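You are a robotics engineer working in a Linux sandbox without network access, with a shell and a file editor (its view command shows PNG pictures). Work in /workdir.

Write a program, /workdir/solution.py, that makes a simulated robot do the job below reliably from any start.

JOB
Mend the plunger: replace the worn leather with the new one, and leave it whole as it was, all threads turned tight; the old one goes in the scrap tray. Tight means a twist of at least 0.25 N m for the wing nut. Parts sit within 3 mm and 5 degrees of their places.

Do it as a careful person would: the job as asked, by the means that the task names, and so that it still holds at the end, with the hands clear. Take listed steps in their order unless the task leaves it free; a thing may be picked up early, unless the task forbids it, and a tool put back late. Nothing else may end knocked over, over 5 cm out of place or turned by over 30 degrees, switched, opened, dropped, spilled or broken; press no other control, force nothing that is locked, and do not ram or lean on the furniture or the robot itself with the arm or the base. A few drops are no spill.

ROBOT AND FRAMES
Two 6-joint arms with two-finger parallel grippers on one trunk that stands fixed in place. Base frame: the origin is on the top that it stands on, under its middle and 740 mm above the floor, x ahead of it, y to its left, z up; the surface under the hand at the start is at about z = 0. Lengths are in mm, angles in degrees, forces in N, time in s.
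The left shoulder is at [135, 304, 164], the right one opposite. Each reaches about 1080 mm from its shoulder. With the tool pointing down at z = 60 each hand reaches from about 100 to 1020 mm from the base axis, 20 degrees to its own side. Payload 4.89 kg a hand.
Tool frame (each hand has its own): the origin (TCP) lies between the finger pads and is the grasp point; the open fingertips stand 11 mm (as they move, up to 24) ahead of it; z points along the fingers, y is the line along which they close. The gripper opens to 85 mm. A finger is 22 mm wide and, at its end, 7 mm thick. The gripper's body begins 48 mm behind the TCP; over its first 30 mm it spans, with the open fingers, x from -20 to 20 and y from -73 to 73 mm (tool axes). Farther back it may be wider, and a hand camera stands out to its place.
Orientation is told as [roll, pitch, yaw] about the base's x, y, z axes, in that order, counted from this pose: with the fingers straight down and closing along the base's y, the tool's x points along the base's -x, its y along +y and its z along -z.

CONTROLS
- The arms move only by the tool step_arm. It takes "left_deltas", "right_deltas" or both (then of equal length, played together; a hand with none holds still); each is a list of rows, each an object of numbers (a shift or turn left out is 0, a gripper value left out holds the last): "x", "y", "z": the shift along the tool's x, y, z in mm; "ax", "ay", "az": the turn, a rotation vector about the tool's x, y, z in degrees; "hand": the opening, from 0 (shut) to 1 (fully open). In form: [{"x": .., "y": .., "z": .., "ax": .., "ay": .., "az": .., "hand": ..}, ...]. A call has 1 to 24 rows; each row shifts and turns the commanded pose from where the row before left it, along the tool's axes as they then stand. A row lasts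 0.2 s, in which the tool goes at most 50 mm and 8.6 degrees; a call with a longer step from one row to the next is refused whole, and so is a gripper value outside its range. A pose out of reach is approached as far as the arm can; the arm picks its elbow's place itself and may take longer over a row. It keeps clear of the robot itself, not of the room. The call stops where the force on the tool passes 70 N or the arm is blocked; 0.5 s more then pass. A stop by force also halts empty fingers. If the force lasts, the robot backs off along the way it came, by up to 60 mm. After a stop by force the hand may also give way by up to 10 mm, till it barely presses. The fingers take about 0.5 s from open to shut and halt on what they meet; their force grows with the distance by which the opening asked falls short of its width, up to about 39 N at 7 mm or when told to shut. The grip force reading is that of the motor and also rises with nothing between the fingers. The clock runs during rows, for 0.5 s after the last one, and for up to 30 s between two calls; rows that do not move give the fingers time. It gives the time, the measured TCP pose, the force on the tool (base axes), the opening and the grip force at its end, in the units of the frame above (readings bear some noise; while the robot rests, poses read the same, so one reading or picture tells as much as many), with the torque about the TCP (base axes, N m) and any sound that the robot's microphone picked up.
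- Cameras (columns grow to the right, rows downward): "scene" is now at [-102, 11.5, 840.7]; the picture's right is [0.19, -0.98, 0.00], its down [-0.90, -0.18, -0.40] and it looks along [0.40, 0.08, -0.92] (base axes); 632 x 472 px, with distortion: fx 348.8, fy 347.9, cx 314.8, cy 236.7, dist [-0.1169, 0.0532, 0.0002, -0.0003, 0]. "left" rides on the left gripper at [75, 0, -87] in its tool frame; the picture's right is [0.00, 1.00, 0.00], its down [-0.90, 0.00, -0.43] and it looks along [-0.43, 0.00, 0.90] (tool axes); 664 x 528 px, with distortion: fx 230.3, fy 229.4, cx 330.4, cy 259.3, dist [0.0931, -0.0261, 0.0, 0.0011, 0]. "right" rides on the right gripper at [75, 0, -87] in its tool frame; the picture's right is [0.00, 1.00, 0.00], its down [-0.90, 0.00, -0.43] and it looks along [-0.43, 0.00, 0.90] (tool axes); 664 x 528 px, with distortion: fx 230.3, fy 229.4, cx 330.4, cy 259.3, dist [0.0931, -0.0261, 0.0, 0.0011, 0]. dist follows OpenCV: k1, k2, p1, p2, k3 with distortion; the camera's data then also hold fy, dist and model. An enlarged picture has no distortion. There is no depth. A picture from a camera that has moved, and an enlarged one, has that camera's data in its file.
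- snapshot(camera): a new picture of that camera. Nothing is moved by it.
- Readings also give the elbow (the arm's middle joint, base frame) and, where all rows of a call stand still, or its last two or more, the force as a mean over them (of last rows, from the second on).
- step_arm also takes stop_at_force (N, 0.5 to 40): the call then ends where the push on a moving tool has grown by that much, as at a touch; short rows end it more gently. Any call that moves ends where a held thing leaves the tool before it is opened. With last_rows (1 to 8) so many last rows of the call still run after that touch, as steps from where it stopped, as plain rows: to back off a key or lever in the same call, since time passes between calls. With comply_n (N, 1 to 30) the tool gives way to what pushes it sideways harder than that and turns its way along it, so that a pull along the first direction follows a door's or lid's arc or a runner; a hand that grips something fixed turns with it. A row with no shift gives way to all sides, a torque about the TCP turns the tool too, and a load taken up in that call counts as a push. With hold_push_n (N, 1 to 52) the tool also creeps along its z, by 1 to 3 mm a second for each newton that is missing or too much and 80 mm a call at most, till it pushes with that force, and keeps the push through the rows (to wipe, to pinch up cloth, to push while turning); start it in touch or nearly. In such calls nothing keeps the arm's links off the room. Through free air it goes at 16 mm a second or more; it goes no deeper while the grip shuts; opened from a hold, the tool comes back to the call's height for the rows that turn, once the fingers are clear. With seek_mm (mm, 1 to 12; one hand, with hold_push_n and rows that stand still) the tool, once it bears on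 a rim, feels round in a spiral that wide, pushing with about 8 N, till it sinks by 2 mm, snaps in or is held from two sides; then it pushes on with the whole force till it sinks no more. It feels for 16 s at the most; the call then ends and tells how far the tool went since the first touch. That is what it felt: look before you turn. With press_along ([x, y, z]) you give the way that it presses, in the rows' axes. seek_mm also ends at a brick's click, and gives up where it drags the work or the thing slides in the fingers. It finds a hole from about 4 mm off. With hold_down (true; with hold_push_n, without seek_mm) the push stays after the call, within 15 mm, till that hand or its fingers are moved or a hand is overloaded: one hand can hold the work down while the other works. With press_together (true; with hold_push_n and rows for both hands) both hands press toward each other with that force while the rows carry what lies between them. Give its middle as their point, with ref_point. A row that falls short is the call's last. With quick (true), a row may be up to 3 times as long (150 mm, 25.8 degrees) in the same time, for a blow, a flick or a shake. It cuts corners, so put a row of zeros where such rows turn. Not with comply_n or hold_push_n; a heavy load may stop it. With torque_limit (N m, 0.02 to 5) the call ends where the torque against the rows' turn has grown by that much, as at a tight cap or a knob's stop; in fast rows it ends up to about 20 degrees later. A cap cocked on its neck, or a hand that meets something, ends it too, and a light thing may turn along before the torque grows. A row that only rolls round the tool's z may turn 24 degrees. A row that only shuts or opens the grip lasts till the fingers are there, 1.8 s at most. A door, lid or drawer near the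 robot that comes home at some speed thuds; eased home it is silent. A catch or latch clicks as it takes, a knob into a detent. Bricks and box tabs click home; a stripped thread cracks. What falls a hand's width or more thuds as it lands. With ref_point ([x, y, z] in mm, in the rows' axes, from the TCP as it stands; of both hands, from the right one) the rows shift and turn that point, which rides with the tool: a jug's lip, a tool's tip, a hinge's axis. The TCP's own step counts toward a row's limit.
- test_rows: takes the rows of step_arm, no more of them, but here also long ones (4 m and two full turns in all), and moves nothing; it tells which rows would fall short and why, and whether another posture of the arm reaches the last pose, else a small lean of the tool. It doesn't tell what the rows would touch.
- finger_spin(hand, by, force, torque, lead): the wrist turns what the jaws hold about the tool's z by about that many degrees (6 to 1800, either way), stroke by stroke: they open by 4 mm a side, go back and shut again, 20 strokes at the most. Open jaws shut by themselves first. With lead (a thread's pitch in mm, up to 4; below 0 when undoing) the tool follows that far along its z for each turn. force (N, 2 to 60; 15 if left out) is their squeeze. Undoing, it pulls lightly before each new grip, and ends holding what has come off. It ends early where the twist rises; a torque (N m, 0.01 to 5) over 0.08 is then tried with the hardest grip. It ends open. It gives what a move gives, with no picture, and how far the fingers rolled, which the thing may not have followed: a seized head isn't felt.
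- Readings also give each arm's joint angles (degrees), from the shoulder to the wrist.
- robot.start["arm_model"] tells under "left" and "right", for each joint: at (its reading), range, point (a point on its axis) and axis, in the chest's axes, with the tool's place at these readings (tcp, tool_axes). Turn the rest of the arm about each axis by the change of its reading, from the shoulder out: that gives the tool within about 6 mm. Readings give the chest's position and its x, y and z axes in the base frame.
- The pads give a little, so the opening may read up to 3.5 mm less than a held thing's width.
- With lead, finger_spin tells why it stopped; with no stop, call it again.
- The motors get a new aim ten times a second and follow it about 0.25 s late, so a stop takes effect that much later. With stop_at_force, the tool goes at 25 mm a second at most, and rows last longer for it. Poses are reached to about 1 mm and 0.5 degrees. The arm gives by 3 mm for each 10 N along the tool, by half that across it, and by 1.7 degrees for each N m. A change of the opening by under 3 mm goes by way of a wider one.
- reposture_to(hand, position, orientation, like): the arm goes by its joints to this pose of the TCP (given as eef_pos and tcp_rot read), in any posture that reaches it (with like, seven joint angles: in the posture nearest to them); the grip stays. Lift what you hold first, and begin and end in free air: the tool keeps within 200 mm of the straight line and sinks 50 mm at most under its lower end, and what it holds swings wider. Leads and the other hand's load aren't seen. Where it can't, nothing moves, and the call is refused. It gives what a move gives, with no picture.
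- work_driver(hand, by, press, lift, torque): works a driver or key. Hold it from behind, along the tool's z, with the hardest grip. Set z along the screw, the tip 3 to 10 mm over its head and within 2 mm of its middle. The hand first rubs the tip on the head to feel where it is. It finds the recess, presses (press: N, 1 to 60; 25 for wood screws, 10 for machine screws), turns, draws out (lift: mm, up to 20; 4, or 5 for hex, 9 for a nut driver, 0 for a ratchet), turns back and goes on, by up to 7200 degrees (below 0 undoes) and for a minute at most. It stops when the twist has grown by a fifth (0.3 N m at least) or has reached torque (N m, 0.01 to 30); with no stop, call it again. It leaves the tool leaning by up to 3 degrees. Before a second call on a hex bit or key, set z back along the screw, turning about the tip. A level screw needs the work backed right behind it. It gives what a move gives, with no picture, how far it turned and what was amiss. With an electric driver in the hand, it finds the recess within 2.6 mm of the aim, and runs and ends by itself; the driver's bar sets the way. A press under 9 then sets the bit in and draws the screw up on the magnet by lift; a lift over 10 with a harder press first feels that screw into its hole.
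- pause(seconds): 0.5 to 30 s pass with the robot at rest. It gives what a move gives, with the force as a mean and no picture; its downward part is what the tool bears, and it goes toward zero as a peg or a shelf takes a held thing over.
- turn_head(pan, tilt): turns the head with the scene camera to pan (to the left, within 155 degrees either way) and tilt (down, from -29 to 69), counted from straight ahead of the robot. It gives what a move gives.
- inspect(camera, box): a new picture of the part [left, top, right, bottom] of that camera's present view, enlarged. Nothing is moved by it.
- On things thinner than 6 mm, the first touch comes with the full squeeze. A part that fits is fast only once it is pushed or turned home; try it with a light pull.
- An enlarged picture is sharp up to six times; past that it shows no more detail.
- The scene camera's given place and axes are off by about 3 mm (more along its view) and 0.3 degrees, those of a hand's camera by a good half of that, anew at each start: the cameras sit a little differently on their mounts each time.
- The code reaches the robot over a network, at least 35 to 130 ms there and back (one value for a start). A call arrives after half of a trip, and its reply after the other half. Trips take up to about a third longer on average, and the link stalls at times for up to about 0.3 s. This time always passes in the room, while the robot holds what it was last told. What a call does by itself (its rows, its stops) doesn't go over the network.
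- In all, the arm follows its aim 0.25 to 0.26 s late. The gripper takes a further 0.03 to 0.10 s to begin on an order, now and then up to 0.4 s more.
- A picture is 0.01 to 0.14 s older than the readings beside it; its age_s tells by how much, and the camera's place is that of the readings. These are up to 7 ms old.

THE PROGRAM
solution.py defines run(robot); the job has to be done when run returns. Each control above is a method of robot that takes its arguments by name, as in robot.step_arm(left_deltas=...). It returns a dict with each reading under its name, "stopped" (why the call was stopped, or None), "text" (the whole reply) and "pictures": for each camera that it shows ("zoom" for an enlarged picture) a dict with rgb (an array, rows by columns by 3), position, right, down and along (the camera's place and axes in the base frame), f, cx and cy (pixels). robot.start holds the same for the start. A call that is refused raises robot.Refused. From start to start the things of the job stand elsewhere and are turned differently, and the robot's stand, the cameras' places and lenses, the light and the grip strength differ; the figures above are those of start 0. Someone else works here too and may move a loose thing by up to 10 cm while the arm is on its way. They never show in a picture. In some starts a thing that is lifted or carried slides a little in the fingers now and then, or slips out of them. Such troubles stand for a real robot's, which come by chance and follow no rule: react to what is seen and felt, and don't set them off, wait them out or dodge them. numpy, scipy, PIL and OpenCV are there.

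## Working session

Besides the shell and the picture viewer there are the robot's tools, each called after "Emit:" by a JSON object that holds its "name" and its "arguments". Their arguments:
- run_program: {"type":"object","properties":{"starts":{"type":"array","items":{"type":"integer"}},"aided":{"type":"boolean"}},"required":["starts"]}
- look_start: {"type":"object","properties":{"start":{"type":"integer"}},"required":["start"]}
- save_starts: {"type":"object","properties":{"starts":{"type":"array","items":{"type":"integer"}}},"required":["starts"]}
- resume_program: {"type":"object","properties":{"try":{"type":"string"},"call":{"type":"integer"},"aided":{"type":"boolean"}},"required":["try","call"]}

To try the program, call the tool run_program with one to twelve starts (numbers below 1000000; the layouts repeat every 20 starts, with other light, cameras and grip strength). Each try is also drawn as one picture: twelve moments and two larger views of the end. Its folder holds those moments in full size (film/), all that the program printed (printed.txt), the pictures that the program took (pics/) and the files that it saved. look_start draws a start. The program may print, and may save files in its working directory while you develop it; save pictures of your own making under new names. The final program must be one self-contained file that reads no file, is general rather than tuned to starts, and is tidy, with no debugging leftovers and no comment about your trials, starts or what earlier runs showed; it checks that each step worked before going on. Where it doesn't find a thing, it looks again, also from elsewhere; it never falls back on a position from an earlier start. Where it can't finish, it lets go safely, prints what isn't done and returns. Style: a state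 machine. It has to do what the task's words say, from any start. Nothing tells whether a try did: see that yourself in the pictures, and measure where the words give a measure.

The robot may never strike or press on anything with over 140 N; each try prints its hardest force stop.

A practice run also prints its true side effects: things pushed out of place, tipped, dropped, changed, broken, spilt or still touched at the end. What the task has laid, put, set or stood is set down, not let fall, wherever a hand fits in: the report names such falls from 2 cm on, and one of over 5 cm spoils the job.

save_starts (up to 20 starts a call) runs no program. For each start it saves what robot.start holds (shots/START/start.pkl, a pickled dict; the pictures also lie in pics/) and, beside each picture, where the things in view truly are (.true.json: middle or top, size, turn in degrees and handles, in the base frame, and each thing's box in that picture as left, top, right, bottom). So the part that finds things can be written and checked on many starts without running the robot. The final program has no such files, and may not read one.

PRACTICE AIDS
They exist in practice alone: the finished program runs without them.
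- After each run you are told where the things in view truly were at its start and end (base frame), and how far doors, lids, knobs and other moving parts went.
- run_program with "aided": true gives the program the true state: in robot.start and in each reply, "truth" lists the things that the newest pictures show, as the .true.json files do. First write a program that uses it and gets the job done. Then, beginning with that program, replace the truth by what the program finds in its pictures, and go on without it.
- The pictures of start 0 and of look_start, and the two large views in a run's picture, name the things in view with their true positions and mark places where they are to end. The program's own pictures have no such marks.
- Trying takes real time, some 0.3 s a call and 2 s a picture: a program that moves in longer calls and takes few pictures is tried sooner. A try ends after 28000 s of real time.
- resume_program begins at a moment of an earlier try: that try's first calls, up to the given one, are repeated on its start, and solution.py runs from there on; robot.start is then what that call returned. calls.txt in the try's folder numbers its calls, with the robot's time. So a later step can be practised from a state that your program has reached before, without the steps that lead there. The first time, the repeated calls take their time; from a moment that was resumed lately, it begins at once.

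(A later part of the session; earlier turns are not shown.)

```bash
cd /workdir && cat head.py eye.py geo.py
```

```text
"""Mend the plunger: nut off, follower off, worn leather to the tray, new leather on, follower on, nut tight.

The right hand does the work and the left is parked. Things are first found by colour in a view from above, then
measured by fitting the edges of their shapes to enlarged pictures of the hand's camera. Lengths are in mm.
"""
import copy

import cv2
import numpy as np
from scipy.spatial.transform import Rotation

UP = np.array([0.0, 0.0, 1.0])
CAMERA_SEAT = np.array([75.0, 0.0, -87.5])
CAMERA_AXES = np.array([[0.0, 1.0, 0.0], [-0.9028, 0.0, -0.4301], [-0.4301, 0.0, 0.9028]])


def unit(v):
    return v / (np.linalg.norm(v, axis=-1, keepdims=True) + 1e-12)


def turned(vector):
    """Rotation matrix of a rotation vector in degrees."""
    return Rotation.from_rotvec(vector, degrees=True).as_matrix()


def tool_axes(rpy):
    return Rotation.from_euler('xyz', rpy, degrees=True).as_matrix() @ np.diag([-1.0, 1.0, -1.0])


def fingertip(opening):
    """How far the fingertips stand ahead of the TCP."""
    return 24.0 - 13.0 * (max(opening, 0.0) / 85.0) ** 2.5


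def sample(image, pixels):
    """Bilinear look-up of an image at an array of (column, row) pairs."""
    flat = pixels.reshape(-1, 2).astype(np.float32)
    padded = np.resize(flat, (len(flat) // 1024 + 1, 1024, 2))
    values = cv2.remap(image, padded, None, cv2.INTER_LINEAR)
    return values.reshape(padded.shape[0] * 1024, -1)[:len(flat)].reshape(*pixels.shape[:-1], -1)


class Shape:
    """A turned part, from its (radius, height) profile, with a pair of flat wings if it has them.

    `rests` are the ways in which it can lie on a level floor, each a tilt and a roll about its own axis.
    """

    CELL = 0.25

    def __init__(self, profile, rests=(), wing=None, wing_half=0.0):
        self.profile, self.rests = np.array(profile, float), [(0, 0), *rests]
        self.wing = None if wing is None else np.array(wing, float)
        self.wing_half = wing_half
        self.radius, self.height = np.vstack([profile, wing or profile]).max(0)
        self.masks = [self.raster(p) for p in (self.profile, self.wing) if p is not None]
        self.hull = self.edges(1000 * UP, 1.0)[0]

    def raster(self, polygon):
        mask = np.zeros((480, 160), np.uint8)
        cv2.fillPoly(mask, [np.round(polygon / self.CELL + 4).astype(np.int32)], 1)
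        return cv2.erode(mask, np.ones((3, 3), np.uint8)) > 0

    def contains(self, points):
        def within(mask, across):
            rows = np.clip(points[..., 2] / self.CELL + 4.5, 0, mask.shape[0] - 1).astype(int)
            columns = np.clip(across / self.CELL + 4.5, 0, mask.shape[1] - 1).astype(int)
            return mask[rows, columns]

        inside = within(self.masks[0], np.hypot(points[..., 0], points[..., 1]))
        if self.wing is not None:
            inside |= within(self.masks[1], abs(points[..., 0])) & (abs(points[..., 1]) < self.wing_half - 0.3)
        return inside

    def edges(self, eye, spacing):
        """Points and directions of the rims and outlines seen from `eye`, in the part's own axes."""
        points, directions = [], []

        def line(a, b, count=None):
            count = count or int(np.linalg.norm(b - a) / spacing + 0.3)
            along = (np.arange(count)[:, None] + 0.5) / max(count, 1)
            points.append(a + along * (b - a))
            directions.append(np.tile(unit(b - a), (count, 1)))

        for (r, z), (r2, z2) in zip(self.profile, np.roll(self.profile, -1, 0)):
            if r <= 0:
                continue
            a = np.linspace(0, 2 * np.pi, max(10, int(2 * np.pi * r / spacing)), endpoint=False)
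            points.append(np.c_[r * np.cos(a), r * np.sin(a), np.full(len(a), z)])
            directions.append(np.c_[-np.sin(a), np.cos(a), 0 * a])
            if z2 > z + 2 and np.hypot(*eye[:2]) > r:
                for side in (-1, 1):
                    a = np.arctan2(eye[1], eye[0]) + side * np.arccos(r / np.hypot(*eye[:2]))
                    line(np.array([r * np.cos(a), r * np.sin(a), z]), np.array([r2 * np.cos(a), r2 * np.sin(a), z2]))
        for end in (-1, 1) if self.wing is not None else ():
            corners = self.wing[:, [0, 0, 1]] * [end, 0, 1]
            half = np.array([0.0, self.wing_half, 0.0])
            facing = np.cross(np.diff(corners, axis=0), eye - corners[:-1])[:, 1] > 0
            for k, (a, b) in enumerate(zip(corners, corners[1:])):
                line(a - half, b - half)
                line(a + half, b + half)
                if k and facing[k] != facing[k - 1]:
                    line(a - 0.7 * half, a + 0.7 * half, 5)
        return np.vstack(points), np.vstack(directions)


class Body:
    """A shape at a place: `origin` is the middle of its underside."""

    def __init__(self, shape, origin, axes=np.eye(3)):
        self.shape, self.origin, self.axes = shape, np.array(origin, float), np.array(axes, float)

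    @property
    def middle(self):
        return self.origin + self.axes[:, 2] * self.shape.height / 2

    @property
    def foot(self):
        """The place under its middle, level with its lowest point."""
        return np.array([*self.middle[:2], self.origin[2] + (self.shape.hull @ self.axes[2]).min()])

    @property
    def yaw(self):
        return np.degrees(np.arctan2(self.axes[1, 0], self.axes[0, 0]))

    @property
    def tilt(self):
        return np.degrees(np.arccos(np.clip(self.axes[2, 2], -1, 1)))

    def spun(self, angle):
        """A copy turned about its own axis."""
        return Body(self.shape, self.origin, self.axes @ turned(angle * UP))

    def put(self, foot):
        """A copy with its foot at a place."""
        return Body(self.shape, self.origin + foot - self.foot, self.axes)

    def contains(self, points):
        return self.shape.contains((points - self.origin) @ self.axes)


class View:
    """An undistorted picture of the hand camera, with the camera's pose and the fingers' place."""

    def __init__(self, picture, tcp, axes, opening, mount):
        self.rgb, self.f = picture['rgb'], picture['f']
        self.middle = np.array([picture['cx'], picture['cy']])
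        self.size = np.array(self.rgb.shape[1::-1])
        self.tcp, self.tool, self.opening = tcp, axes, opening
        self.remount(mount)
        self.colour = np.log(self.rgb.astype(np.float32) + 10)
        smooth = cv2.GaussianBlur(self.colour, (0, 0), 1.0)
        self.slopes = [cv2.Sobel(smooth, cv2.CV_32F, *d, ksize=3, scale=1 / 8) for d in ((1, 0), (0, 1))]
        gx, gy = self.slopes
        power = (gx * gx + gy * gy).sum(2)
        floor = max(3e-4, 6 * float(np.median(power)))
        self.grain = np.dstack([(gx * gx - gy * gy).sum(2), 2 * (gx * gy).sum(2)]) / (power + floor)[..., None]
        self.blurred = {0: self.grain}

    def remount(self, mount):
        """Place the camera on the tool, off its nominal seat by `mount` (mm, in its own axes)."""
        self.axes = CAMERA_AXES @ self.tool.T
        self.eye = self.tcp + self.tool @ CAMERA_SEAT + mount @ self.axes

    def project(self, points):
        seen = (points - self.eye) @ self.axes.T
        return self.f * seen[..., :2] / np.maximum(seen[..., 2:], 1.0) + self.middle

    def on_plane(self, pixels, z):
        rays = np.concatenate([(pixels - self.middle) / self.f, np.ones_like(pixels[..., :1])], -1) @ self.axes
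        return self.eye + rays * (z - self.eye[2]) / np.minimum(rays[..., 2:], -1e-3)

    def sees(self, points, bodies=()):
        """Which points lie in the picture, hidden neither by the bodies nor by the fingers."""
        pixels = self.project(points)
        seen = ((pixels > 8) & (pixels < self.size - 9)).all(-1)
        toward = unit(self.eye - points)[:, None]
        near = points[:, None] + toward * np.r_[0.7:8:0.7, 8:60:1.5][:, None]
        for body in bodies:
            seen &= ~body.contains(near).any(1)
        far = points[:, None] + (self.eye - points)[:, None] * np.linspace(0, 1, 120)[:, None]
        x, y, z = np.moveaxis((far - self.tcp) @ self.tool, -1, 0)
        tip = fingertip(self.opening) + 1
        outer = self.opening / 2 + 8 + 0.9 * (tip - z)
        return seen & ~((abs(x) < 12) & (z < tip) & (abs(y) > self.opening / 2 - 1.2) & (abs(y) < outer)).any(1)

    def outline(self, body, others=(), spacing=1.5):
        """The body's visible edge points in the base frame, and the edges' normals in the picture."""
        points, directions = body.shape.edges((self.eye - body.origin) @ body.axes, spacing)
        points, directions = points @ body.axes.T + body.origin, directions @ body.axes.T
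        seen = self.sees(points, [body, *others])
        points, directions = points[seen], directions[seen]
        along = unit(self.project(points + 0.1 * directions) - self.project(points))
        return points, np.c_[-along[:, 1], along[:, 0]]

    def nearest_edges(self, points, normals, reach):
        """How far along its normal each point is from an edge (pixels), and how clear that edge is."""
        steps = np.arange(-reach - 0.5, reach + 0.6, 0.5)
        pixels = self.project(points)[:, None] + steps[:, None] * normals[:, None]
        slope = sum(sample(s, pixels) * normals[:, None, i:i + 1] for i, s in enumerate(self.slopes))
        strength = np.linalg.norm(slope, axis=-1)
        before, here, after = strength[:, :-2], strength[:, 1:-1], strength[:, 2:]
        peaks = (here >= before) & (here > after)
        merit = peaks * np.sqrt(here) * np.exp(-0.5 * (steps[1:-1] / (0.7 * reach)) ** 2)
        best = np.arange(len(points)), merit.argmax(1)
        before, here, after = before[best], here[best], after[best]
        offset = steps[1:-1][best[1]] + 0.25 * (after - before) / np.maximum(2 * here - before - after, 1e-6) * peaks[best]
        return offset, peaks[best] * here ** 2 / (here ** 2 + 0.03 ** 2)


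def adjust(views, bodies, freedoms, mount=None, reaches=(1.6, 1.0, 0.7, 0.5, 0.4, 0.4), others=(), frame=np.eye(3)):
    """Move the bodies, and the camera's mount if one is given, till their edges lie on the pictures' edges.

    A freedom tells how far a body may plausibly be off: three shifts (mm) and three turns (degrees), in `frame`.
    """
    spread = np.r_[np.ravel(freedoms), np.full(3, 0.0 if mount is None else 2.0)]
    total = np.zeros(len(spread))
    for reach in reaches:
        rows, offsets, weights = [], [], []
        for view in views:
            for i, body in enumerate(bodies):
                points, normals = view.outline(body, [b for b in (*bodies, *others) if b is not body])
                if len(points) == 0:
                    continue
                seen = (points - view.eye) @ view.axes.T
                scale = view.f / seen[:, 2].mean()
                offset, clarity = view.nearest_edges(points, normals, max(2.0, round(reach * scale)))
                pull = np.c_[normals, -(normals * seen[:, :2]).sum(1) / seen[:, 2]] * seen[:, 2].mean() / seen[:, 2:]
                row = np.zeros((len(points), len(spread)))
                push = pull @ view.axes
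                row[:, 6 * i:6 * i + 6] = np.c_[push @ frame, np.radians(np.cross(points - body.middle, push)) @ frame]
                row[:, -3:] = -pull
                rows.append(row * spread)
                offsets.append(offset / scale)
                weights.append(clarity)
        if not rows:
            return
        rows, offsets, weights = np.vstack(rows), np.hstack(offsets), np.hstack(weights)
        step = np.zeros(len(spread))
        for _ in range(6):
            trust = weights / (1 + ((offsets - rows @ step) / (0.4 * reach)) ** 2) / 0.6 ** 2
            step = np.linalg.solve(rows.T * trust @ rows + np.eye(len(spread)), rows.T * trust @ offsets - total)
        total += step
        step *= spread
        for body, change in zip(bodies, step[:-3].reshape(-1, 6)):
            middle, body.axes = body.middle + frame @ change[:3], turned(frame @ change[3:]) @ body.axes
            body.origin += middle - body.middle
        if mount is not None:
            mount += step[-3:]
            for view in views:
                view.remount(mount)


def agreement(view, body, others=(), shifts=np.zeros((1, 3)), blur=0.0, most=400):
    """How well the body's edges agree with the picture's (up to 1), for each shift of the body."""
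    points, normals = view.outline(body, others)
    if len(points) < 15:
        return np.zeros(len(shifts))
    shown = min(1.0, len(points) / 90)
    keep = np.linspace(0, len(points) - 1, min(most, len(points))).astype(int)
    points, (nx, ny) = points[keep], normals[keep].T
    wanted = np.c_[nx * nx - ny * ny, 2 * nx * ny].astype(np.float32)
    sigma = round(2 * blur * view.f / np.linalg.norm(body.origin - view.eye)) / 2
    if sigma not in view.blurred:
        view.blurred[sigma] = cv2.GaussianBlur(view.grain, (0, 0), sigma)
    seen = ((points - view.eye) @ view.axes.T).astype(np.float32)
    scores = []
    for part in np.array_split((shifts @ view.axes.T).astype(np.float32), len(shifts) // 4000 + 1):
        moved = seen + part[:, None]
        pixels = moved[..., :2] * (view.f / moved[..., 2:]) + view.middle.astype(np.float32)
        scores.append(np.einsum('spk,pk->s', sample(view.blurred[sigma], pixels), wanted) / len(points))
    return shown * np.hstack(scores)


def grid(step, *reaches):
    """Shifts in steps along x, y and z, out to these reaches."""
    axes = [np.arange(-int(r / step), int(r / step) + 1) * step for r in reaches]
    return np.stack(np.meshgrid(*axes), -1).reshape(-1, 3).astype(float)


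def search(view, guesses, reaches, freedom, others=(), frame=np.eye(3), step=1.5, tries=4):
    """The best fit of any of the guessed bodies within the reaches (mm) of its place, and its agreement."""
    shifts = grid(step, *reaches) @ frame.T
    hits, screens = [], others if max(reaches) < 20 else ()
    for guess in guesses:
        near = shifts
        if len(shifts) > 3000:
            rough = agreement(view, guess, screens, shifts, 0.6 * step, most=30)
            near = shifts[np.argsort(-rough)[:600]]
        scores = agreement(view, guess, screens, near, 0.5 * step, most=160)
        for _ in range(tries):
            top = scores.argmax()
            hits.append((scores[top], Body(guess.shape, guess.origin + near[top], guess.axes)))
            scores[np.linalg.norm(near - near[top], axis=1) < 2.5 * step] = -1
    fits = []
    for _, body in sorted(hits, key=lambda hit: -hit[0])[:tries]:
        adjust([view], [body], [freedom], others=others, frame=frame)
        fits.append((body, float(agreement(view, body, others)[0])))
    body, score = max(fits, key=lambda fit: fit[1])
    if body.shape.wing is not None and body.tilt < 45:
        body = max((body.spun(angle) for angle in range(-24, 25, 3)), key=lambda b: agreement(view, b, others, blur=0.4)[0])
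        adjust([view], [body], [freedom], reaches=(0.7, 0.5, 0.4), others=others, frame=frame)
        fits.append((body, float(agreement(view, body, others)[0])))
    return max(fits, key=lambda fit: fit[1])
from eye import *

LEATHER = Shape([(11.7, 0.3), (25.0, 0.0), (27.4, 2.9), (28.0, 16.1), (24.7, 16.1), (23.3, 4.1), (11.55, 4.1)],
                rests=[(180, 0)])
FOLLOWER = Shape([(4.5, 5.0), (11.5, 5.0), (11.5, 0.0), (23.1, 0.4), (23.1, 4.5), (22.4, 6.0), (13.5, 6.2),
                  (13.5, 25.5), (12.7, 26.5), (5.35, 26.5), (4.6, 25.5)], rests=[(115, 0), (180, 0)])
NUT = Shape([(4.3, 0.0), (8.4, 0.3), (8.5, 10.3), (7.75, 11.4), (5.05, 11.6), (4.35, 10.4)],
            rests=[(90, -18), (90, 18), (121, 0)], wing_half=2.0,
            wing=[(8.0, 2.2), (14.8, 5.2), (20.9, 12.8), (20.9, 19.3), (19.1, 21.5), (13.5, 21.6), (6.0, 11.0)])
STEM = Shape([(0.0, 8.0), (23.6, 8.0), (23.6, 64.0), (10.9, 64.0), (10.9, 72.0), (3.8, 72.0), (3.8, 104.5), (0.0, 104.5)])
```

```bash
cd /workdir && cat plan.py arm.py
```

```text
from eye import *


def heading(angle):
    return np.array([np.cos(np.radians(angle)), np.sin(np.radians(angle))])


class Block:
    """The room that a thing takes: an upright box with rounded corners."""

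    def __init__(self, middle, height, size=(0.0, 0.0), yaw=0.0, radius=0.0):
        self.middle, self.height, self.size = np.array(middle, float)[:2], height, np.array(size, float)
        self.yaw, self.radius = yaw, radius

    def gap(self, points):
        """The level distance of each point from the block, below 0 inside it."""
        beyond = abs((points[..., :2] - self.middle) @ np.array([heading(self.yaw), heading(self.yaw + 90)]).T) - self.size / 2
        return np.linalg.norm(np.maximum(beyond, 0), axis=-1) + np.minimum(beyond.max(-1), 0) - self.radius


class Plan:
    """A view redrawn from straight above on a level plane, with its colours told from the table's."""

    CELL = 2.5

    def __init__(self, view, z=0.0, wood=None):
        self.places = np.dstack(np.meshgrid(np.arange(0, 760, self.CELL), np.arange(-520, 700, self.CELL), indexing='ij'))
        points = np.dstack([self.places, np.full(self.places.shape[:2], z)])
        pixels = view.project(points)
        rays = (points - view.eye) @ view.tool
        self.seen = ((pixels > 2) & (pixels < view.size - 3)).all(-1) & (-rays[..., 0] < 0.62 * rays[..., 2])
        fineness = view.f * self.CELL / (view.eye[2] - z)
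        self.colour = sample(cv2.GaussianBlur(view.colour, (0, 0), max(0.5, 0.4 * fineness)), pixels)
        self.wood = np.median(self.colour[self.seen], axis=0) if wood is None else wood
        r, g, b = np.moveaxis(self.colour - self.wood, -1, 0)
        self.red = self.seen & (r - g > 0.37) & (g - b < 1.1 * (r - g)) & (b - g < 0.65 * (r - g))
        self.blue = self.seen & (b - r > 0.6) & (g > r)
        self.yellow = self.seen & (g - b > 0.3) & ~self.red
        self.dark = self.seen & (r < -0.7) & (g < -0.7)
        self.foreign = self.seen & ((np.hypot(r - g, b - g) > 0.3) | (g < -1.0))

    def patches(self, mask, least_area):
        """The mask's patches, largest first, as blocks of unknown height."""
        mask = cv2.morphologyEx(mask.astype(np.uint8), cv2.MORPH_CLOSE, np.ones((3, 3), np.uint8))
        contours = cv2.findContours(mask, cv2.RETR_EXTERNAL, cv2.CHAIN_APPROX_SIMPLE)[0]
        blocks = []
        for contour in sorted(contours, key=cv2.contourArea, reverse=True):
            if cv2.contourArea(contour) * self.CELL ** 2 >= least_area:
                middle, size, yaw = cv2.minAreaRect(self.places[contour[:, 0, 1], contour[:, 0, 0]].astype(np.float32))
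                blocks.append(Block(middle, 300.0, np.sort(size)[::-1], yaw if size[0] > size[1] else yaw + 90))
        return blocks

    def best_match(self, signal, stencil, yaws):
        """The score, place and turn at which a stencil (a function of along and across, mm) matches best."""
        offsets = np.dstack(np.meshgrid(*[np.arange(-90, 91) * self.CELL] * 2, indexing='ij'))
        best = (-np.inf, None, None)
        for yaw in yaws:
            kernel = stencil(offsets @ heading(yaw), offsets @ heading(yaw + 90)).astype(np.float32)
            scores = cv2.filter2D(signal.astype(np.float32), -1, kernel / kernel[kernel > 0].sum(), borderType=cv2.BORDER_CONSTANT)
            top = np.unravel_index(scores.argmax(), scores.shape)
            if scores[top] > best[0]:
                best = (scores[top], self.places[top], yaw)
        return best

    def tray(self):
        """The red tray, even if only part of it shows."""
        signal = self.red - 1.0 * (self.seen & ~self.red & ~self.dark)
        score, middle, yaw = self.best_match(signal, lambda u, v: (abs(u) < 76) & (abs(v) < 61), range(0, 180, 4))
        return Block(middle, 22.0, (150, 120), yaw) if score > 0.2 else None

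    def leaflet(self):
        """The standing leaflet, from its foot: a long straight step from the table up to white paper."""
        light = self.colour[..., 2]
        rise = np.zeros_like(light)
        rise[3:-2] = np.minimum(light[5:], light[4:-1]) - np.maximum(light[:-5], light[1:-4])
        rise[np.roll(light, -2, 0) > np.log(260)] *= 4
        signal = np.clip(rise, 0, 0.3) * (self.seen & (light > self.wood[2] - 0.2) & ~np.roll(self.foreign, 3, 0))
        score, middle, yaw = self.best_match(signal, lambda u, v: (abs(u) < 2.5) & (abs(v) < 210), range(-45, 46, 2))
        return Block(middle + 100 * heading(yaw), 270.0, (200, 430), yaw) if score > 0.16 else None
from plan import *


class Trouble(Exception):
    """A step did not work."""


class Slipped(Trouble):
    """What the fingers held is gone."""


class Missing(Trouble):
    """A thing was searched for everywhere, in vain."""


def wrap(angle, period=360.0):
    return (angle + period / 2) % period - period / 2


def upright(yaw):
    return tool_axes([0.0, 0.0, yaw])


def leaned(yaw, lean):
    """Tool axes with the wrist leaned toward the yaw, which raises the camera."""
    return upright(yaw) @ turned([0.0, lean, 0.0])


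STILL = [{}]
TRAVEL = 160.0      # TCP height at which whatever the fingers hold clears the stud
WRIST = 242.0       # from the TCP back to the wrist's middle
REACH = 875.0       # from the arm's foot out to the wrist, at the travel height


class Arm:
    """One arm. `line`, `spin` and `fingers` write rows onward from the aim, and `play` runs them."""

    def __init__(self, robot, side):
        self.robot, self.side, self.reply, self.stride = robot, side, robot.start, 1.0
        self.base = np.add(robot.start['arm_model'][side]['point'][0], robot.start['chest position'])[:2]
        away = self.pos[:2] - self.base
        self.offset = np.linalg.norm(away) * np.sin(np.arctan2(away[1], away[0]) - np.radians(self.read('joint angles')[0]))
        self.sync()

    def read(self, name):
        return self.reply[f'{self.side}_{name}']

    @property
    def pos(self):
        return np.array(self.read('eef_pos'), float)

    @property
    def axes(self):
        return tool_axes(self.read('tcp_rot'))

    @property
    def opening(self):
        return self.read('opening')

    def sync(self):
        """Take the measured pose as the aim. The yaw counts on past half a turn, as the wrist does."""
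        joints = self.read('joint angles')
        rough = joints[0] - joints[6]
        self.aim, self.aim_axes, self.yaw = self.pos, self.axes, rough + wrap(self.read('tcp_rot')[2] - rough)

    def swing(self, place):
        """The first joint's angle that brings the wrist over a place."""
        x, y = np.moveaxis(place[..., :2] - self.base, -1, 0)
        return np.degrees(np.arctan2(y, x) - np.arcsin(np.clip(self.offset / np.hypot(x, y), -1, 1)))

    def yaw_range(self, place):
        """The yaws that the right wrist allows over a place."""
        return self.swing(place) - 170, self.swing(place) + 170

    def wrist_joints(self, pos, axes):
        """The middles of the three wrist joints for a pose of the tool."""
        last = pos - WRIST * axes[:, 2]
        angle = np.radians(self.swing(last))
        across = np.stack([-np.sin(angle), np.cos(angle), 0 * angle], -1)
        middle = last - 100 * unit(np.cross(axes[:, 2], across))
        return np.stack([middle - 127 * across, middle, last], -2)

    def line(self, pos, axes=None, step=45.0):
        """Rows along a straight line."""
        pos, axes = np.array(pos, float), self.aim_axes if axes is None else axes
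        turn = Rotation.from_matrix(self.aim_axes.T @ axes).as_rotvec(degrees=True)
        count = int(np.ceil(max(np.linalg.norm(pos - self.aim) / step, np.linalg.norm(turn) / 7.5, 1) / self.stride))
        rows = []
        for i in range(count):
            shift = (pos - self.aim) @ self.aim_axes @ turned(turn * i / count)
            rows.append(dict(zip(('x', 'y', 'z', 'ax', 'ay', 'az'), (np.r_[shift, turn] / count).tolist())))
        self.yaw += wrap(np.degrees(np.arctan2(-axes[0, 1], axes[1, 1])) - self.yaw)
        self.aim, self.aim_axes = pos, axes
        return rows

    def to_height(self, z, step=45.0):
        return self.line([*self.aim[:2], z], step=step)

    def spin(self, by, pitch=0.0):
        """Rows that roll the tool anticlockwise, seen from above, following a thread of this pitch."""
        count = int(np.ceil(abs(by) / 23.0 / self.stride))
        rise = pitch * by / 360
        self.aim, self.aim_axes = self.aim - rise * self.aim_axes[:, 2], self.aim_axes @ turned(-by * UP)
        self.yaw += by
        return [{'az': float(-by / count), 'z': float(-rise / count)} for _ in range(count)]

    def pivot(self, pos, axes):
        """Where the hand stands upright on its way to or from a leaning pose: never farther out than it must."""
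        return min(pos[:2], pos[:2] - WRIST * axes[:2, 2], key=lambda place: np.linalg.norm(place - self.base))

    def route(self, pos, yaw, lean=0.0):
        """Rows to a pose. Unless it is a small step, they lead upright by way of the travel height."""
        axes, rows = leaned(yaw, lean), []
        if np.linalg.norm(pos[:2] - self.aim[:2]) > 15 or abs(yaw - self.yaw) > 20 or axes[:, 2] @ self.aim_axes[:, 2] < 0.99:
            if self.aim[2] < TRAVEL:
                rows += self.to_height(TRAVEL)
            if self.aim_axes[2, 2] > -0.995:
                rows += self.line([*self.pivot(self.aim, self.aim_axes), self.aim[2]], upright(self.yaw))
            over = np.array([*self.pivot(pos, axes), max(TRAVEL, pos[2])])
            rows += self.spin(np.clip(self.yaw, *self.yaw_range(over)) - self.yaw) + self.line(over) + self.spin(yaw - self.yaw)
            if lean:
                rows += self.line([*pos[:2], over[2]], axes)
        return rows + self.line(pos, axes)

    def reaches(self, pos, yaw, lean=0.0):
        """Whether the arm can follow the route to a pose."""
        trial = copy.copy(self)
        trial.stride = 10.0
        try:
            return 'would fall short' not in self.robot.test_rows(**{f'{self.side}_deltas': trial.route(pos, yaw, lean)})['text']
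        except self.robot.Refused:
            return False

    @staticmethod
    def fingers(opening):
        return [{'hand': float(min(opening, 85.0) / 85.0)}]

    def play(self, rows, **options):
        """Run the rows, and tell whether a touch or twist that was asked for ended them."""
        for first in range(0, len(rows), 24):
            try:
                self.reply = self.robot.step_arm(**{f'{self.side}_deltas': rows[first:first + 24]}, **options)
            except self.robot.Refused as refusal:
                self.sync()
                raise Trouble(f'a move was refused: {refusal}')
            stopped = self.reply['stopped'] or ('the place is out of reach' if 'short' in self.reply['text'] else None)
            if stopped or 'hold_push_n' in options:
                self.sync()
            if stopped and 'left the tool' in stopped:
                raise Slipped('the part slipped out of the fingers')
            if stopped and 'asked' not in stopped and 'seek_mm' not in options:
                raise Trouble(stopped)
            if stopped:
                return True
        self.trim(sum(abs(row.get(key, 0.0)) for row in rows for key in 'xyz'))
        return False

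    def trim(self, travel):
        """Keep the aim from drifting off the arm. A long move lands less exactly, so it counts for less."""
        if travel > 0 and np.linalg.norm(self.read('wrist_force')) < 2.5:
            self.aim = self.aim + (self.pos - self.aim) * (0.45 if travel < 15 else 0.15)

    def settle(self, pos, within, rows=(), **options):
        """End the rows at a place, and take out the error that is left."""
        if self.play([*rows, *self.line(pos), *STILL], **options):
            return True
        for _ in range(6):
            if np.linalg.norm((pos - self.pos) * [1, 1, 0.6]) < within:
                break
            if self.play(self.line(pos), **options):
                return True
        return False
```

```bash
cd /workdir && sed -n 1,420p job.py
```

```text
from arm import *
from geo import *

HOVER = 40.0        # height over the grip from which a part is measured
STUD_TOP = 104.5
BOSS_TOP = 72.0
TRAY_FLOOR = 4.0
PLATE_TOP = 8.0
PITCH = 1.25
WING_GAPE = 53.0    # opening at which the fingers swing round the nut's wings
TIGHT = 0.6         # N m, well over the 0.25 asked for
STEEPEST = 65.0     # lean of the hand at which a part can still be set down
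SURE = 0.55         # agreement from which a close look counts as a find
VIEWPOINTS = [(340.0, 50.0, 420.0), (440.0, -150.0, 420.0), (440.0, 250.0, 420.0), (250.0, 50.0, 420.0)]
LEVEL = [2.0, 2.0, 0.0, 0.0, 0.0, 8.0]
LOOSE = [3.0, 3.0, 3.0, 3.0, 3.0, 8.0]
PROPPED = [(12, 0), (24, 0), (156, 0), (168, 0)]    # ways of lying on the edge of something


class Part:
    """A loose part: how high it sits on the plunger, how it is gripped, and where it was last seen.

    Upright, it is gripped `width` wide with the TCP `grip` over its underside. Tipped over, it is gripped at the
    height `waist`, where it is widest. Let go at a tilt of up to `balance`, it falls back upright.
    """

    def __init__(self, name, shape, seat, grip, width, waist, balance):
        self.name, self.shape, self.seat, self.waist, self.balance = name, shape, seat, waist, balance
        self.grip, self.width, self.gape = grip, width, width + 18.0
        self.body, self.lost = None, False

    def guesses(self, foot, tilt=0, roll=0):
        yaws = range(0, 360, 10) if tilt % 180 else range(0, 180, 8) if self.shape is NUT else [0]
        lying = turned([tilt, 0, 0]) @ turned(roll * UP)
        return [Body(self.shape, foot, turned(yaw * UP) @ lying).put(foot) for yaw in yaws]


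class Grip:
    """A way to grip a part as it lies.

    Let go with the hand leaning by `release`, the part settles by the angle `topple` and has the tilt `left`.
    """

    def __init__(self, part, yaw, lean=0.0, lift=0.0):
        body, axis, axes = part.body, part.body.axes[:, 2], leaned(yaw, lean)
        self.yaw, self.lean, self.lift, self.axes = yaw, lean, lift, axes
        middle = body.origin + axis * (part.waist if body.tilt > 45 else part.grip - fingertip(part.width) + 8)
        x, y, z = ((body.origin + part.shape.hull @ body.axes.T - middle) @ axes).T
        between = y[(abs(x) < 11) & (z < 8)]
        self.width = np.ptp(between) - 0.5
        tip = fingertip(self.width)
        self.goal = middle + axes @ [0.0, (between.min() + between.max()) / 2, 8 - tip]
        lowest = self.goal[2] + tip * axes[2, 2] - 11 * abs(axes[2, 0])
        self.goal[2] += max(0.0, body.foot[2] + 0.8 - lowest) + lift
        self.start = self.goal - HOVER * axes[:, 2]
        self.release, self.left, self.topple = lean, body.tilt, 0.0
        righting = lean + wrap(np.degrees(np.arctan2(-axis[:2] @ heading(yaw), axis[2])) - 90) + 90
        rests = [rest for rest, _ in part.shape.rests if righting - max(rest, part.balance) <= STEEPEST]
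        if rests and (body.tilt < 45 or abs(axis @ axes[:, 1]) < 0.3):
            self.left = rests[0]
            self.release = np.clip(righting - self.left, -30.0, STEEPEST)
            self.topple = abs(righting - self.left - self.release)


def hand_points(opening):
    """Points on the underside of the hand and its camera, in tool axes."""
    side, tip = opening / 2, fingertip(opening)
    half = [(x, y, z) for x in (-11, 0, 11) for y, z in ((side, tip), (side + 7, tip), (side + 20, -3), (side + 31, -25))]
    half += [(x, y, -48) for x in (-20, 20) for y in (0, 20, 40, side + 31)]
    half += [(45 * np.cos(a), 45 * np.sin(a), -78) for a in np.linspace(0, np.pi, 7)]
    half += [(x, y, -62) for x in (55, 80, 105) for y in (0, 25)]
    return np.vstack([half, np.multiply(half, [1, -1, 1])])


class Job:
    """The state machine. Each state does one step, checks it, and returns the next state."""

    def __init__(self, robot):
        self.robot, self.arm = robot, Arm(robot, 'right')
        self.nut = Part('wing nut', NUT, 94.5, 26.4, 16.4, 16.0, 33.0)
        self.follower = Part('follower', FOLLOWER, 68.0, 37.8, 26.5, 2.5, 55.0)
        self.worn = Part('worn leather', LEATHER, 64.0, 22.0, 55.6, 10.0, 77.0)
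        self.new = Part('new leather', LEATHER, 64.0, 22.0, 55.6, 10.0, 77.0)
        self.parts = [self.nut, self.follower, self.worn, self.new]
        self.mount = np.zeros(3)
        self.axis = self.plate = self.tray = self.leaflet = self.wood = None
        self.holding = self.held = self.width = self.release = None
        self.clutter = [Block((0.0, 0.0), 900.0, radius=55.0)]
        self.clutter += [Block(Arm(robot, side).base, 260.0, radius=85.0) for side in ('left', 'right')]
        self.tightened = False

    def run(self):
        state, failures = self.park, {}
        while state is not None:
            try:
                state = state()
            except Trouble as trouble:
                print(f'{state.__name__}: {trouble}')
                failures[state] = failures.get(state, 0) + (3 if isinstance(trouble, Missing) else 1)
                if failures[state] > 5:
                    self.give_up(state)
                    return
                self.recover()
        print('The plunger is mended and the worn leather lies in the scrap tray.')

    # States

    def park(self):
        """Swing the left arm out of the way, high over the table."""
        left = Arm(self.robot, 'left')
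        away = left.pos[:2] - left.base
        rows = left.to_height(430.0)
        for angle in np.linspace(np.degrees(np.arctan2(away[1], away[0])), 135.0, 10)[1:]:
            rows += left.line([*(left.base + 430.0 * heading(angle)), 430.0])
        left.play(rows)
        return self.survey

    def survey(self):
        """Find the plunger, the tray, the new leather and what stands in the way."""
        for viewpoint in VIEWPOINTS:
            view = self.overview(viewpoint)
            plan = Plan(view)
            self.wood = plan.wood
            self.leaflet = self.leaflet or plan.leaflet()
            self.tray = self.tray or Plan(view, 14.0).tray()
            for patch in plan.patches(plan.blue, 2500):
                if self.plate is None and np.allclose(patch.size, (108, 78), atol=25) and self.in_front(patch.middle):
                    self.worn.body = self.pick_out(self.worn, [*patch.middle, self.worn.seat])
                    self.plate = self.worn.body and Block(self.worn.body.origin, PLATE_TOP, (110, 80), patch.yaw)
            for patch in plan.patches(plan.yellow, 700):
                if self.new.body is None and patch.size[0] < 110 and self.in_front(patch.middle):
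                    self.new.body = self.pick_out(self.new, [*patch.middle, 0.0])
            if self.plate and self.tray and self.new.body:
                known = [self.plate, self.tray, Block(self.new.body.origin, 0.0, radius=28.0), self.leaflet or self.tray]
                apart = np.min([block.gap(plan.places) for block in known], axis=0) > 22
                self.clutter += [patch for patch in plan.patches(plan.foreign & apart, 400) if patch.size[0] < 300]
                return self.calibrate
        raise Trouble('the plunger, the tray and the new leather are not all in sight')

    def calibrate(self):
        """Look at the plunger from four sides, which gives both its axis and the camera's true seat."""
        arm, rough = self.arm, self.worn.body.origin
        self.mount, views, places = np.zeros(3), [], []
        arm.play(arm.line([*rough[:2], max(arm.aim[2], 170.0)]))
        for yaw in arm.yaw_range(rough)[1] - 35 - np.arange(4) * 90:
            arm.play(arm.spin(yaw - arm.yaw) + arm.line([*rough[:2], 170.0], upright(yaw)) + STILL * 2)
            views.append(self.look(rough + 22 * UP, 52))
            places.append(search(views[-1], self.worn.guesses(rough), (12, 12, 0), LEVEL)[0].origin)
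        middle = np.mean(places, axis=0)
        self.mount += CAMERA_AXES @ np.mean([(middle - place) @ view.tool for view, place in zip(views, places)], axis=0)
        for view in views:
            view.remount(self.mount)
        stack = [self.worn, self.follower, self.nut]
        for part in stack:
            part.body = Body(part.shape, [*middle[:2], part.seat])
        self.nut.body = max(self.nut.guesses(self.nut.body.origin),
                            key=lambda body: sum(agreement(view, body, blur=0.6)[0] for view in views))
        bodies = [part.body for part in stack]
        adjust(views, bodies, [LEVEL] * 3, self.mount, others=[Body(STEM, [*middle[:2], 0.0])])
        if min(np.mean([agreement(view, body, bodies)[0] for view in views]) for body in bodies) < 0.45:
            raise Trouble('the plunger does not look as expected')
        self.axis = np.mean([body.origin[:2] for body in bodies], axis=0)
        return self.unscrew

    def unscrew(self):
        """Undo the nut by half turns, trying after each whether it lifts off."""
        arm, nut = self.arm, self.nut
        self.find(nut)
        if not self.on_stud(nut):
            return self.lay_nut
        for _ in range(24):
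            low, high = arm.yaw_range(self.axis)
            self.grip_nut(low + (nut.body.yaw - low) % 180)
            self.turn_nut(min(180.0, high - arm.yaw))
            if self.comes_free():
                return self.lay_nut
        raise Trouble('the nut does not come off')

    def lay_nut(self):
        if self.holding is not self.nut:
            self.find(self.nut)
            if self.on_stud(self.nut):
                return self.unscrew
        self.lay_aside(self.nut)
        return self.lay_follower

    def lay_follower(self):
        self.lay_aside(self.follower)
        return self.scrap_worn

    def scrap_worn(self):
        """Set the worn leather down in the middle of the tray, watching the tray on the way down."""
        arm, worn = self.arm, self.worn
        if self.holding is not worn:
            self.find(worn, self.best_yaw(worn, [*self.tray.middle, TRAY_FLOOR])[0])
            if self.in_tray(worn):
                return self.review if self.tightened else self.fit_leather
            self.grip(worn)
        self.take(worn)
        for _ in range(6):
            aimed = self.tray.middle
            self.carry(aimed, self.best_yaw(worn, [*aimed, TRAY_FLOOR])[0])
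            if self.tray_is_at(aimed):
                arm.play(arm.to_height(worn.grip + 50.0) + STILL * 3)
                if self.tray_is_at(aimed):
                    break
        else:
            raise Trouble('the tray does not stay put')
        arm.play(arm.line([*self.tray.middle, arm.aim[2]]))
        self.set_down(TRAY_FLOOR)
        if not self.in_tray(worn):
            raise Trouble('the worn leather is not in the tray')
        return self.review if self.tightened else self.fit_leather

    def fit_leather(self):
        self.slide_on(self.new, BOSS_TOP)
        return self.fit_follower

    def fit_follower(self):
        """Put the follower on. If it has fallen, see first that it did not knock the leather off its seat."""
        if self.follower.lost:
            self.find(self.follower)
            self.find(self.new)
        if not self.seated(self.new, 1.8):
            if self.holding or self.on_stud(self.follower):
                self.lay_aside(self.follower)
            return self.fit_leather
        self.slide_on(self.follower, STUD_TOP - 5.0)
        return self.start_nut

    def start_nut(self):
        """Set the nut on the stud and give it a first turn, till a light pull no longer lifts it."""
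        arm, nut = self.arm, self.nut
        self.take(nut)
        if self.on_stud(nut) and not self.comes_free():
            return self.run_down
        high = arm.yaw_range(self.axis)[1]
        self.carry(self.axis, high)
        offset = self.line_up(nut, STUD_TOP + 3.0)
        if not arm.play(arm.to_height(arm.aim[2] - 12.0, step=1.0), stop_at_force=4):
            self.check_hold()
            raise Trouble('the nut does not meet the stud')
        rows, pivot = arm.to_height(arm.aim[2] - 1.5), arm.aim + offset
        for _ in range(46):
            turn = turned(-7.2 * UP)
            rows += arm.line(pivot + turn @ (arm.aim - pivot) - UP * PITCH * 7.2 / 360, turn @ arm.aim_axes)
        jammed = arm.play(rows, torque_limit=0.3)
        nut.body = Body(NUT, [*self.axis, min(arm.pos[2] + offset[2], STUD_TOP - 3.0)]).spun(arm.yaw)
        if jammed:
            self.turn_nut(high - arm.yaw)
        if self.comes_free() or jammed:
            raise Trouble('the thread did not take')
        return self.run_down

    def run_down(self):
        """Screw the nut down by half turns, till it bears on the follower."""
        arm, nut = self.arm, self.nut
        for _ in range(24):
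            low, high = arm.yaw_range(self.axis)
            self.grip_nut(high - (high - nut.body.yaw) % 180)
            if self.turn_nut(max(-180.0, low - arm.yaw), torque_limit=0.25) or nut.body.origin[2] < nut.seat - 3.0:
                self.let_go()
                self.find(nut)
                if self.on_stud(nut) and nut.body.origin[2] < nut.seat + 2.5:
                    return self.tighten
                if not self.on_stud(nut):
                    return self.start_nut
        raise Trouble('the nut does not run down')

    def tighten(self):
        """Turn on in small steps till the wrist, at rest, reads the twist wanted."""
        arm, nut = self.arm, self.nut
        for _ in range(4):
            self.find(nut)
            low, high = arm.yaw_range(self.axis)
            self.grip_nut(high - (high - nut.body.yaw) % 180)
            twists = [0.0, 0.0]
            while arm.yaw > low + 7:
                arm.play(arm.spin(-7.0) + STILL * 3)
                twists.append(arm.read('wrist_torque')[2])
                if min(twists[-2:]) > TIGHT - 0.1 and np.mean(twists[-2:]) > TIGHT:
                    self.let_go()
                    self.tightened = True
                    return self.review
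            self.let_go()
        raise Trouble('the nut does not come tight')

    def review(self):
        """Look over the plunger and the tray once more, and leave the hand high above them."""
        arm = self.arm
        self.fly(self.axis, 150.0, 0.0)
        for part in (self.new, self.follower, self.nut):
            part.body = self.measure(part, part.body, 3.0) or part.body
            if not self.seated(part, 3.0):
                raise Trouble(f'the {part.name} is not in its place')
        self.fly(self.tray.middle, 280.0, 0.0)
        self.tray = Plan(self.look(), 14.0).tray() or self.tray
        self.confirm(self.worn, self.pick_out(self.worn, [*self.tray.middle, TRAY_FLOOR], 45.0, LEATHER.rests))
        arm.play(arm.to_height(300.0))
        return None if self.in_tray(self.worn) else self.scrap_worn

    # Troubles

    def recover(self):
        """Get the hand clear, with the part still in it unless that is lost or held by the thread."""
        arm = self.arm
        for _ in range(3):
            part = self.holding
            try:
                arm.play(STILL * 5)
                if part:
                    self.check_hold()
                    if self.on_stud(part) and not self.comes_free():
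                        self.let_go()
                arm.play(arm.to_height(max(arm.aim[2], TRAVEL)))
                return
            except Slipped:
                if part:
                    self.let_go()
                    part.lost = True
            except Trouble as trouble:
                print(f'recover: {trouble}')

    def give_up(self, state):
        self.recover()
        try:
            if self.holding:
                spot = self.free_spot(self.holding)
                self.carry(spot, self.best_yaw(self.holding, [*spot, 0.0])[0])
                self.arm.play(self.arm.to_height(10.0, step=4.0), stop_at_force=3)
                self.let_go()
        except Trouble as trouble:
            print(f'give_up: {trouble}')
        self.recover()
        steps = [self.park, self.survey, self.calibrate, self.unscrew, self.lay_nut, self.lay_follower, self.scrap_worn,
                 self.fit_leather, self.fit_follower, self.start_nut, self.run_down, self.tighten, self.review]
        print('Not done:', ', '.join(step.__name__.replace('_', ' ') for step in steps[steps.index(state):]))

    # Seeing

    def look(self, point=None, radius=None):
        """A picture of the right hand's camera: its whole view, or enlarged round a point."""
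        arm, lens = self.arm, self.robot.start['pictures']['right']
        size = np.array(lens['rgb'].shape[1::-1])
        middle = half = size / 2
        if point is not None:
            seen = CAMERA_AXES @ ((point - arm.pos) @ arm.axes - CAMERA_SEAT)
            half = half * np.clip(lens['f'] * radius / seen[2] / half[1], 1 / 6, 1)
            middle = np.clip(lens['f'] * seen[:2] / seen[2] + [lens['cx'], lens['cy']], half, size - half)
        box = np.round(np.r_[middle - half, middle + half]).astype(int).tolist()
        return View(self.robot.inspect(camera='right', box=box)['pictures']['zoom'], arm.pos, arm.axes, arm.opening, self.mount)

    def overview(self, viewpoint):
        arm = self.arm
        arm.play(arm.to_height(viewpoint[2]) + arm.spin(-arm.yaw) + arm.line(viewpoint, upright(0.0)) + arm.fingers(85) + STILL)
        return self.look()

    def neighbours(self, part, place):
        """The bodies that may hide some of a part at this place."""
        bodies = [other.body for other in self.parts if other is not part and other is not self.holding and other.body]
        bodies += [] if self.axis is None else [Body(STEM, [*self.axis, 0.0])]
        return [body for body in bodies if np.linalg.norm(body.origin[:2] - place[:2]) < 60]

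    def coloured_as(self, part, view, body):
        """Whether a fitted leather is the one wanted: the new one is bright tan, the worn one dark."""
        if part.shape is not LEATHER:
            return True
        radius, height = (26.3, 16.1) if body.tilt < 90 else (22.0, 0.0)
        ring = body.origin + np.array([[*(radius * heading(angle)), height] for angle in range(0, 360, 6)]) @ body.axes.T
        red, _, blue = np.median(sample(view.colour, view.project(ring)), axis=0)
        return (2 * red - blue > 5.45) == (part is self.new)

    def recognise(self, part, view, foot, rests, reaches, freedom, least):
        """The part in whichever of these ways of lying fits the view best near a place, or None."""
        others = self.neighbours(part, foot)
        fits = [search(view, part.guesses(foot, *rest), reaches, freedom, others) for rest in rests]
        body, score = max(fits, key=lambda fit: fit[1])
        faint = 0.1 if part is self.nut and body.tilt > 45 else 0.0
        sunk = self.at_stud(body.foot) and body.foot[2] < part.seat - 6
        return body if score > least - faint and not sunk and self.coloured_as(part, view, body) else None

    def pick_out(self, part, foot, reach=15.0, rests=((0, 0),)):
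        """The part near a place, seen from where the hand is, or None."""
        foot = np.array(foot)
        return self.recognise(part, self.look(foot + 8 * UP, reach + 38), foot, rests, (reach, reach, 0), LEVEL, SURE - 0.1)

    def measure(self, part, guess, reach):
        """The part's pose from a close look round a guess, or None if it is not there."""
        view, foot = self.look(guess.middle, reach + part.shape.radius + 8), guess.foot
        uneven = min(self.plate.gap(foot), self.tray.gap(foot)) < 30
        rests, reaches = part.shape.rests, (reach, reach, 6 if uneven else 0)
        if self.at_stud(foot):
            rests, reaches = (rests, (9, 9, 12)) if part.shape is LEATHER else (rests[:1], (3, 3, 12))
            uneven = part.shape is LEATHER
        body = self.recognise(part, view, foot, rests, reaches, LOOSE, SURE)
        if body is None and uneven and part is not self.nut:
            body = self.recognise(part, view, foot, PROPPED, reaches, LOOSE, SURE)
        if body is None:
            return None
        others = self.neighbours(part, foot)
        if part is self.nut and self.at_stud(body.foot) and body.tilt < 6:
            body = Body(NUT, [*self.axis, body.origin[2]]).spun(body.yaw)
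            adjust([view], [body], [[0, 0, 3, 0, 0, 8]], others=others)
        floor = PLATE_TOP if self.plate.gap(body.foot) < 0 else TRAY_FLOOR if self.tray.gap(body.foot) < 0 else 0.0
        if abs(body.foot[2] - floor) < 3.5:
            body = Body(part.shape, body.origin).spun(body.yaw) if body.tilt < 6 else body
            body = body.put(view.on_plane(view.project(body.foot), floor))
            adjust([view], [body], [LEVEL], others=others)
        return body

    def find(self, part, yaw=None):
        """Bring the open hand over a part, wherever it is, and measure it. `yaw` is the yaw preferred."""
        if not part.lost and self.close_in(part, part.body, yaw):
            return
        if not any(self.close_in(part, guess, yaw) for guess in self.hunt(part)):
            raise Missing(f'the {part.name} is nowhere to be seen')

    def close_in(self, part, guess, preferred):
        """Hover over a guess and measure there till two looks running agree. Tells whether the part is there."""
        steady = False
```

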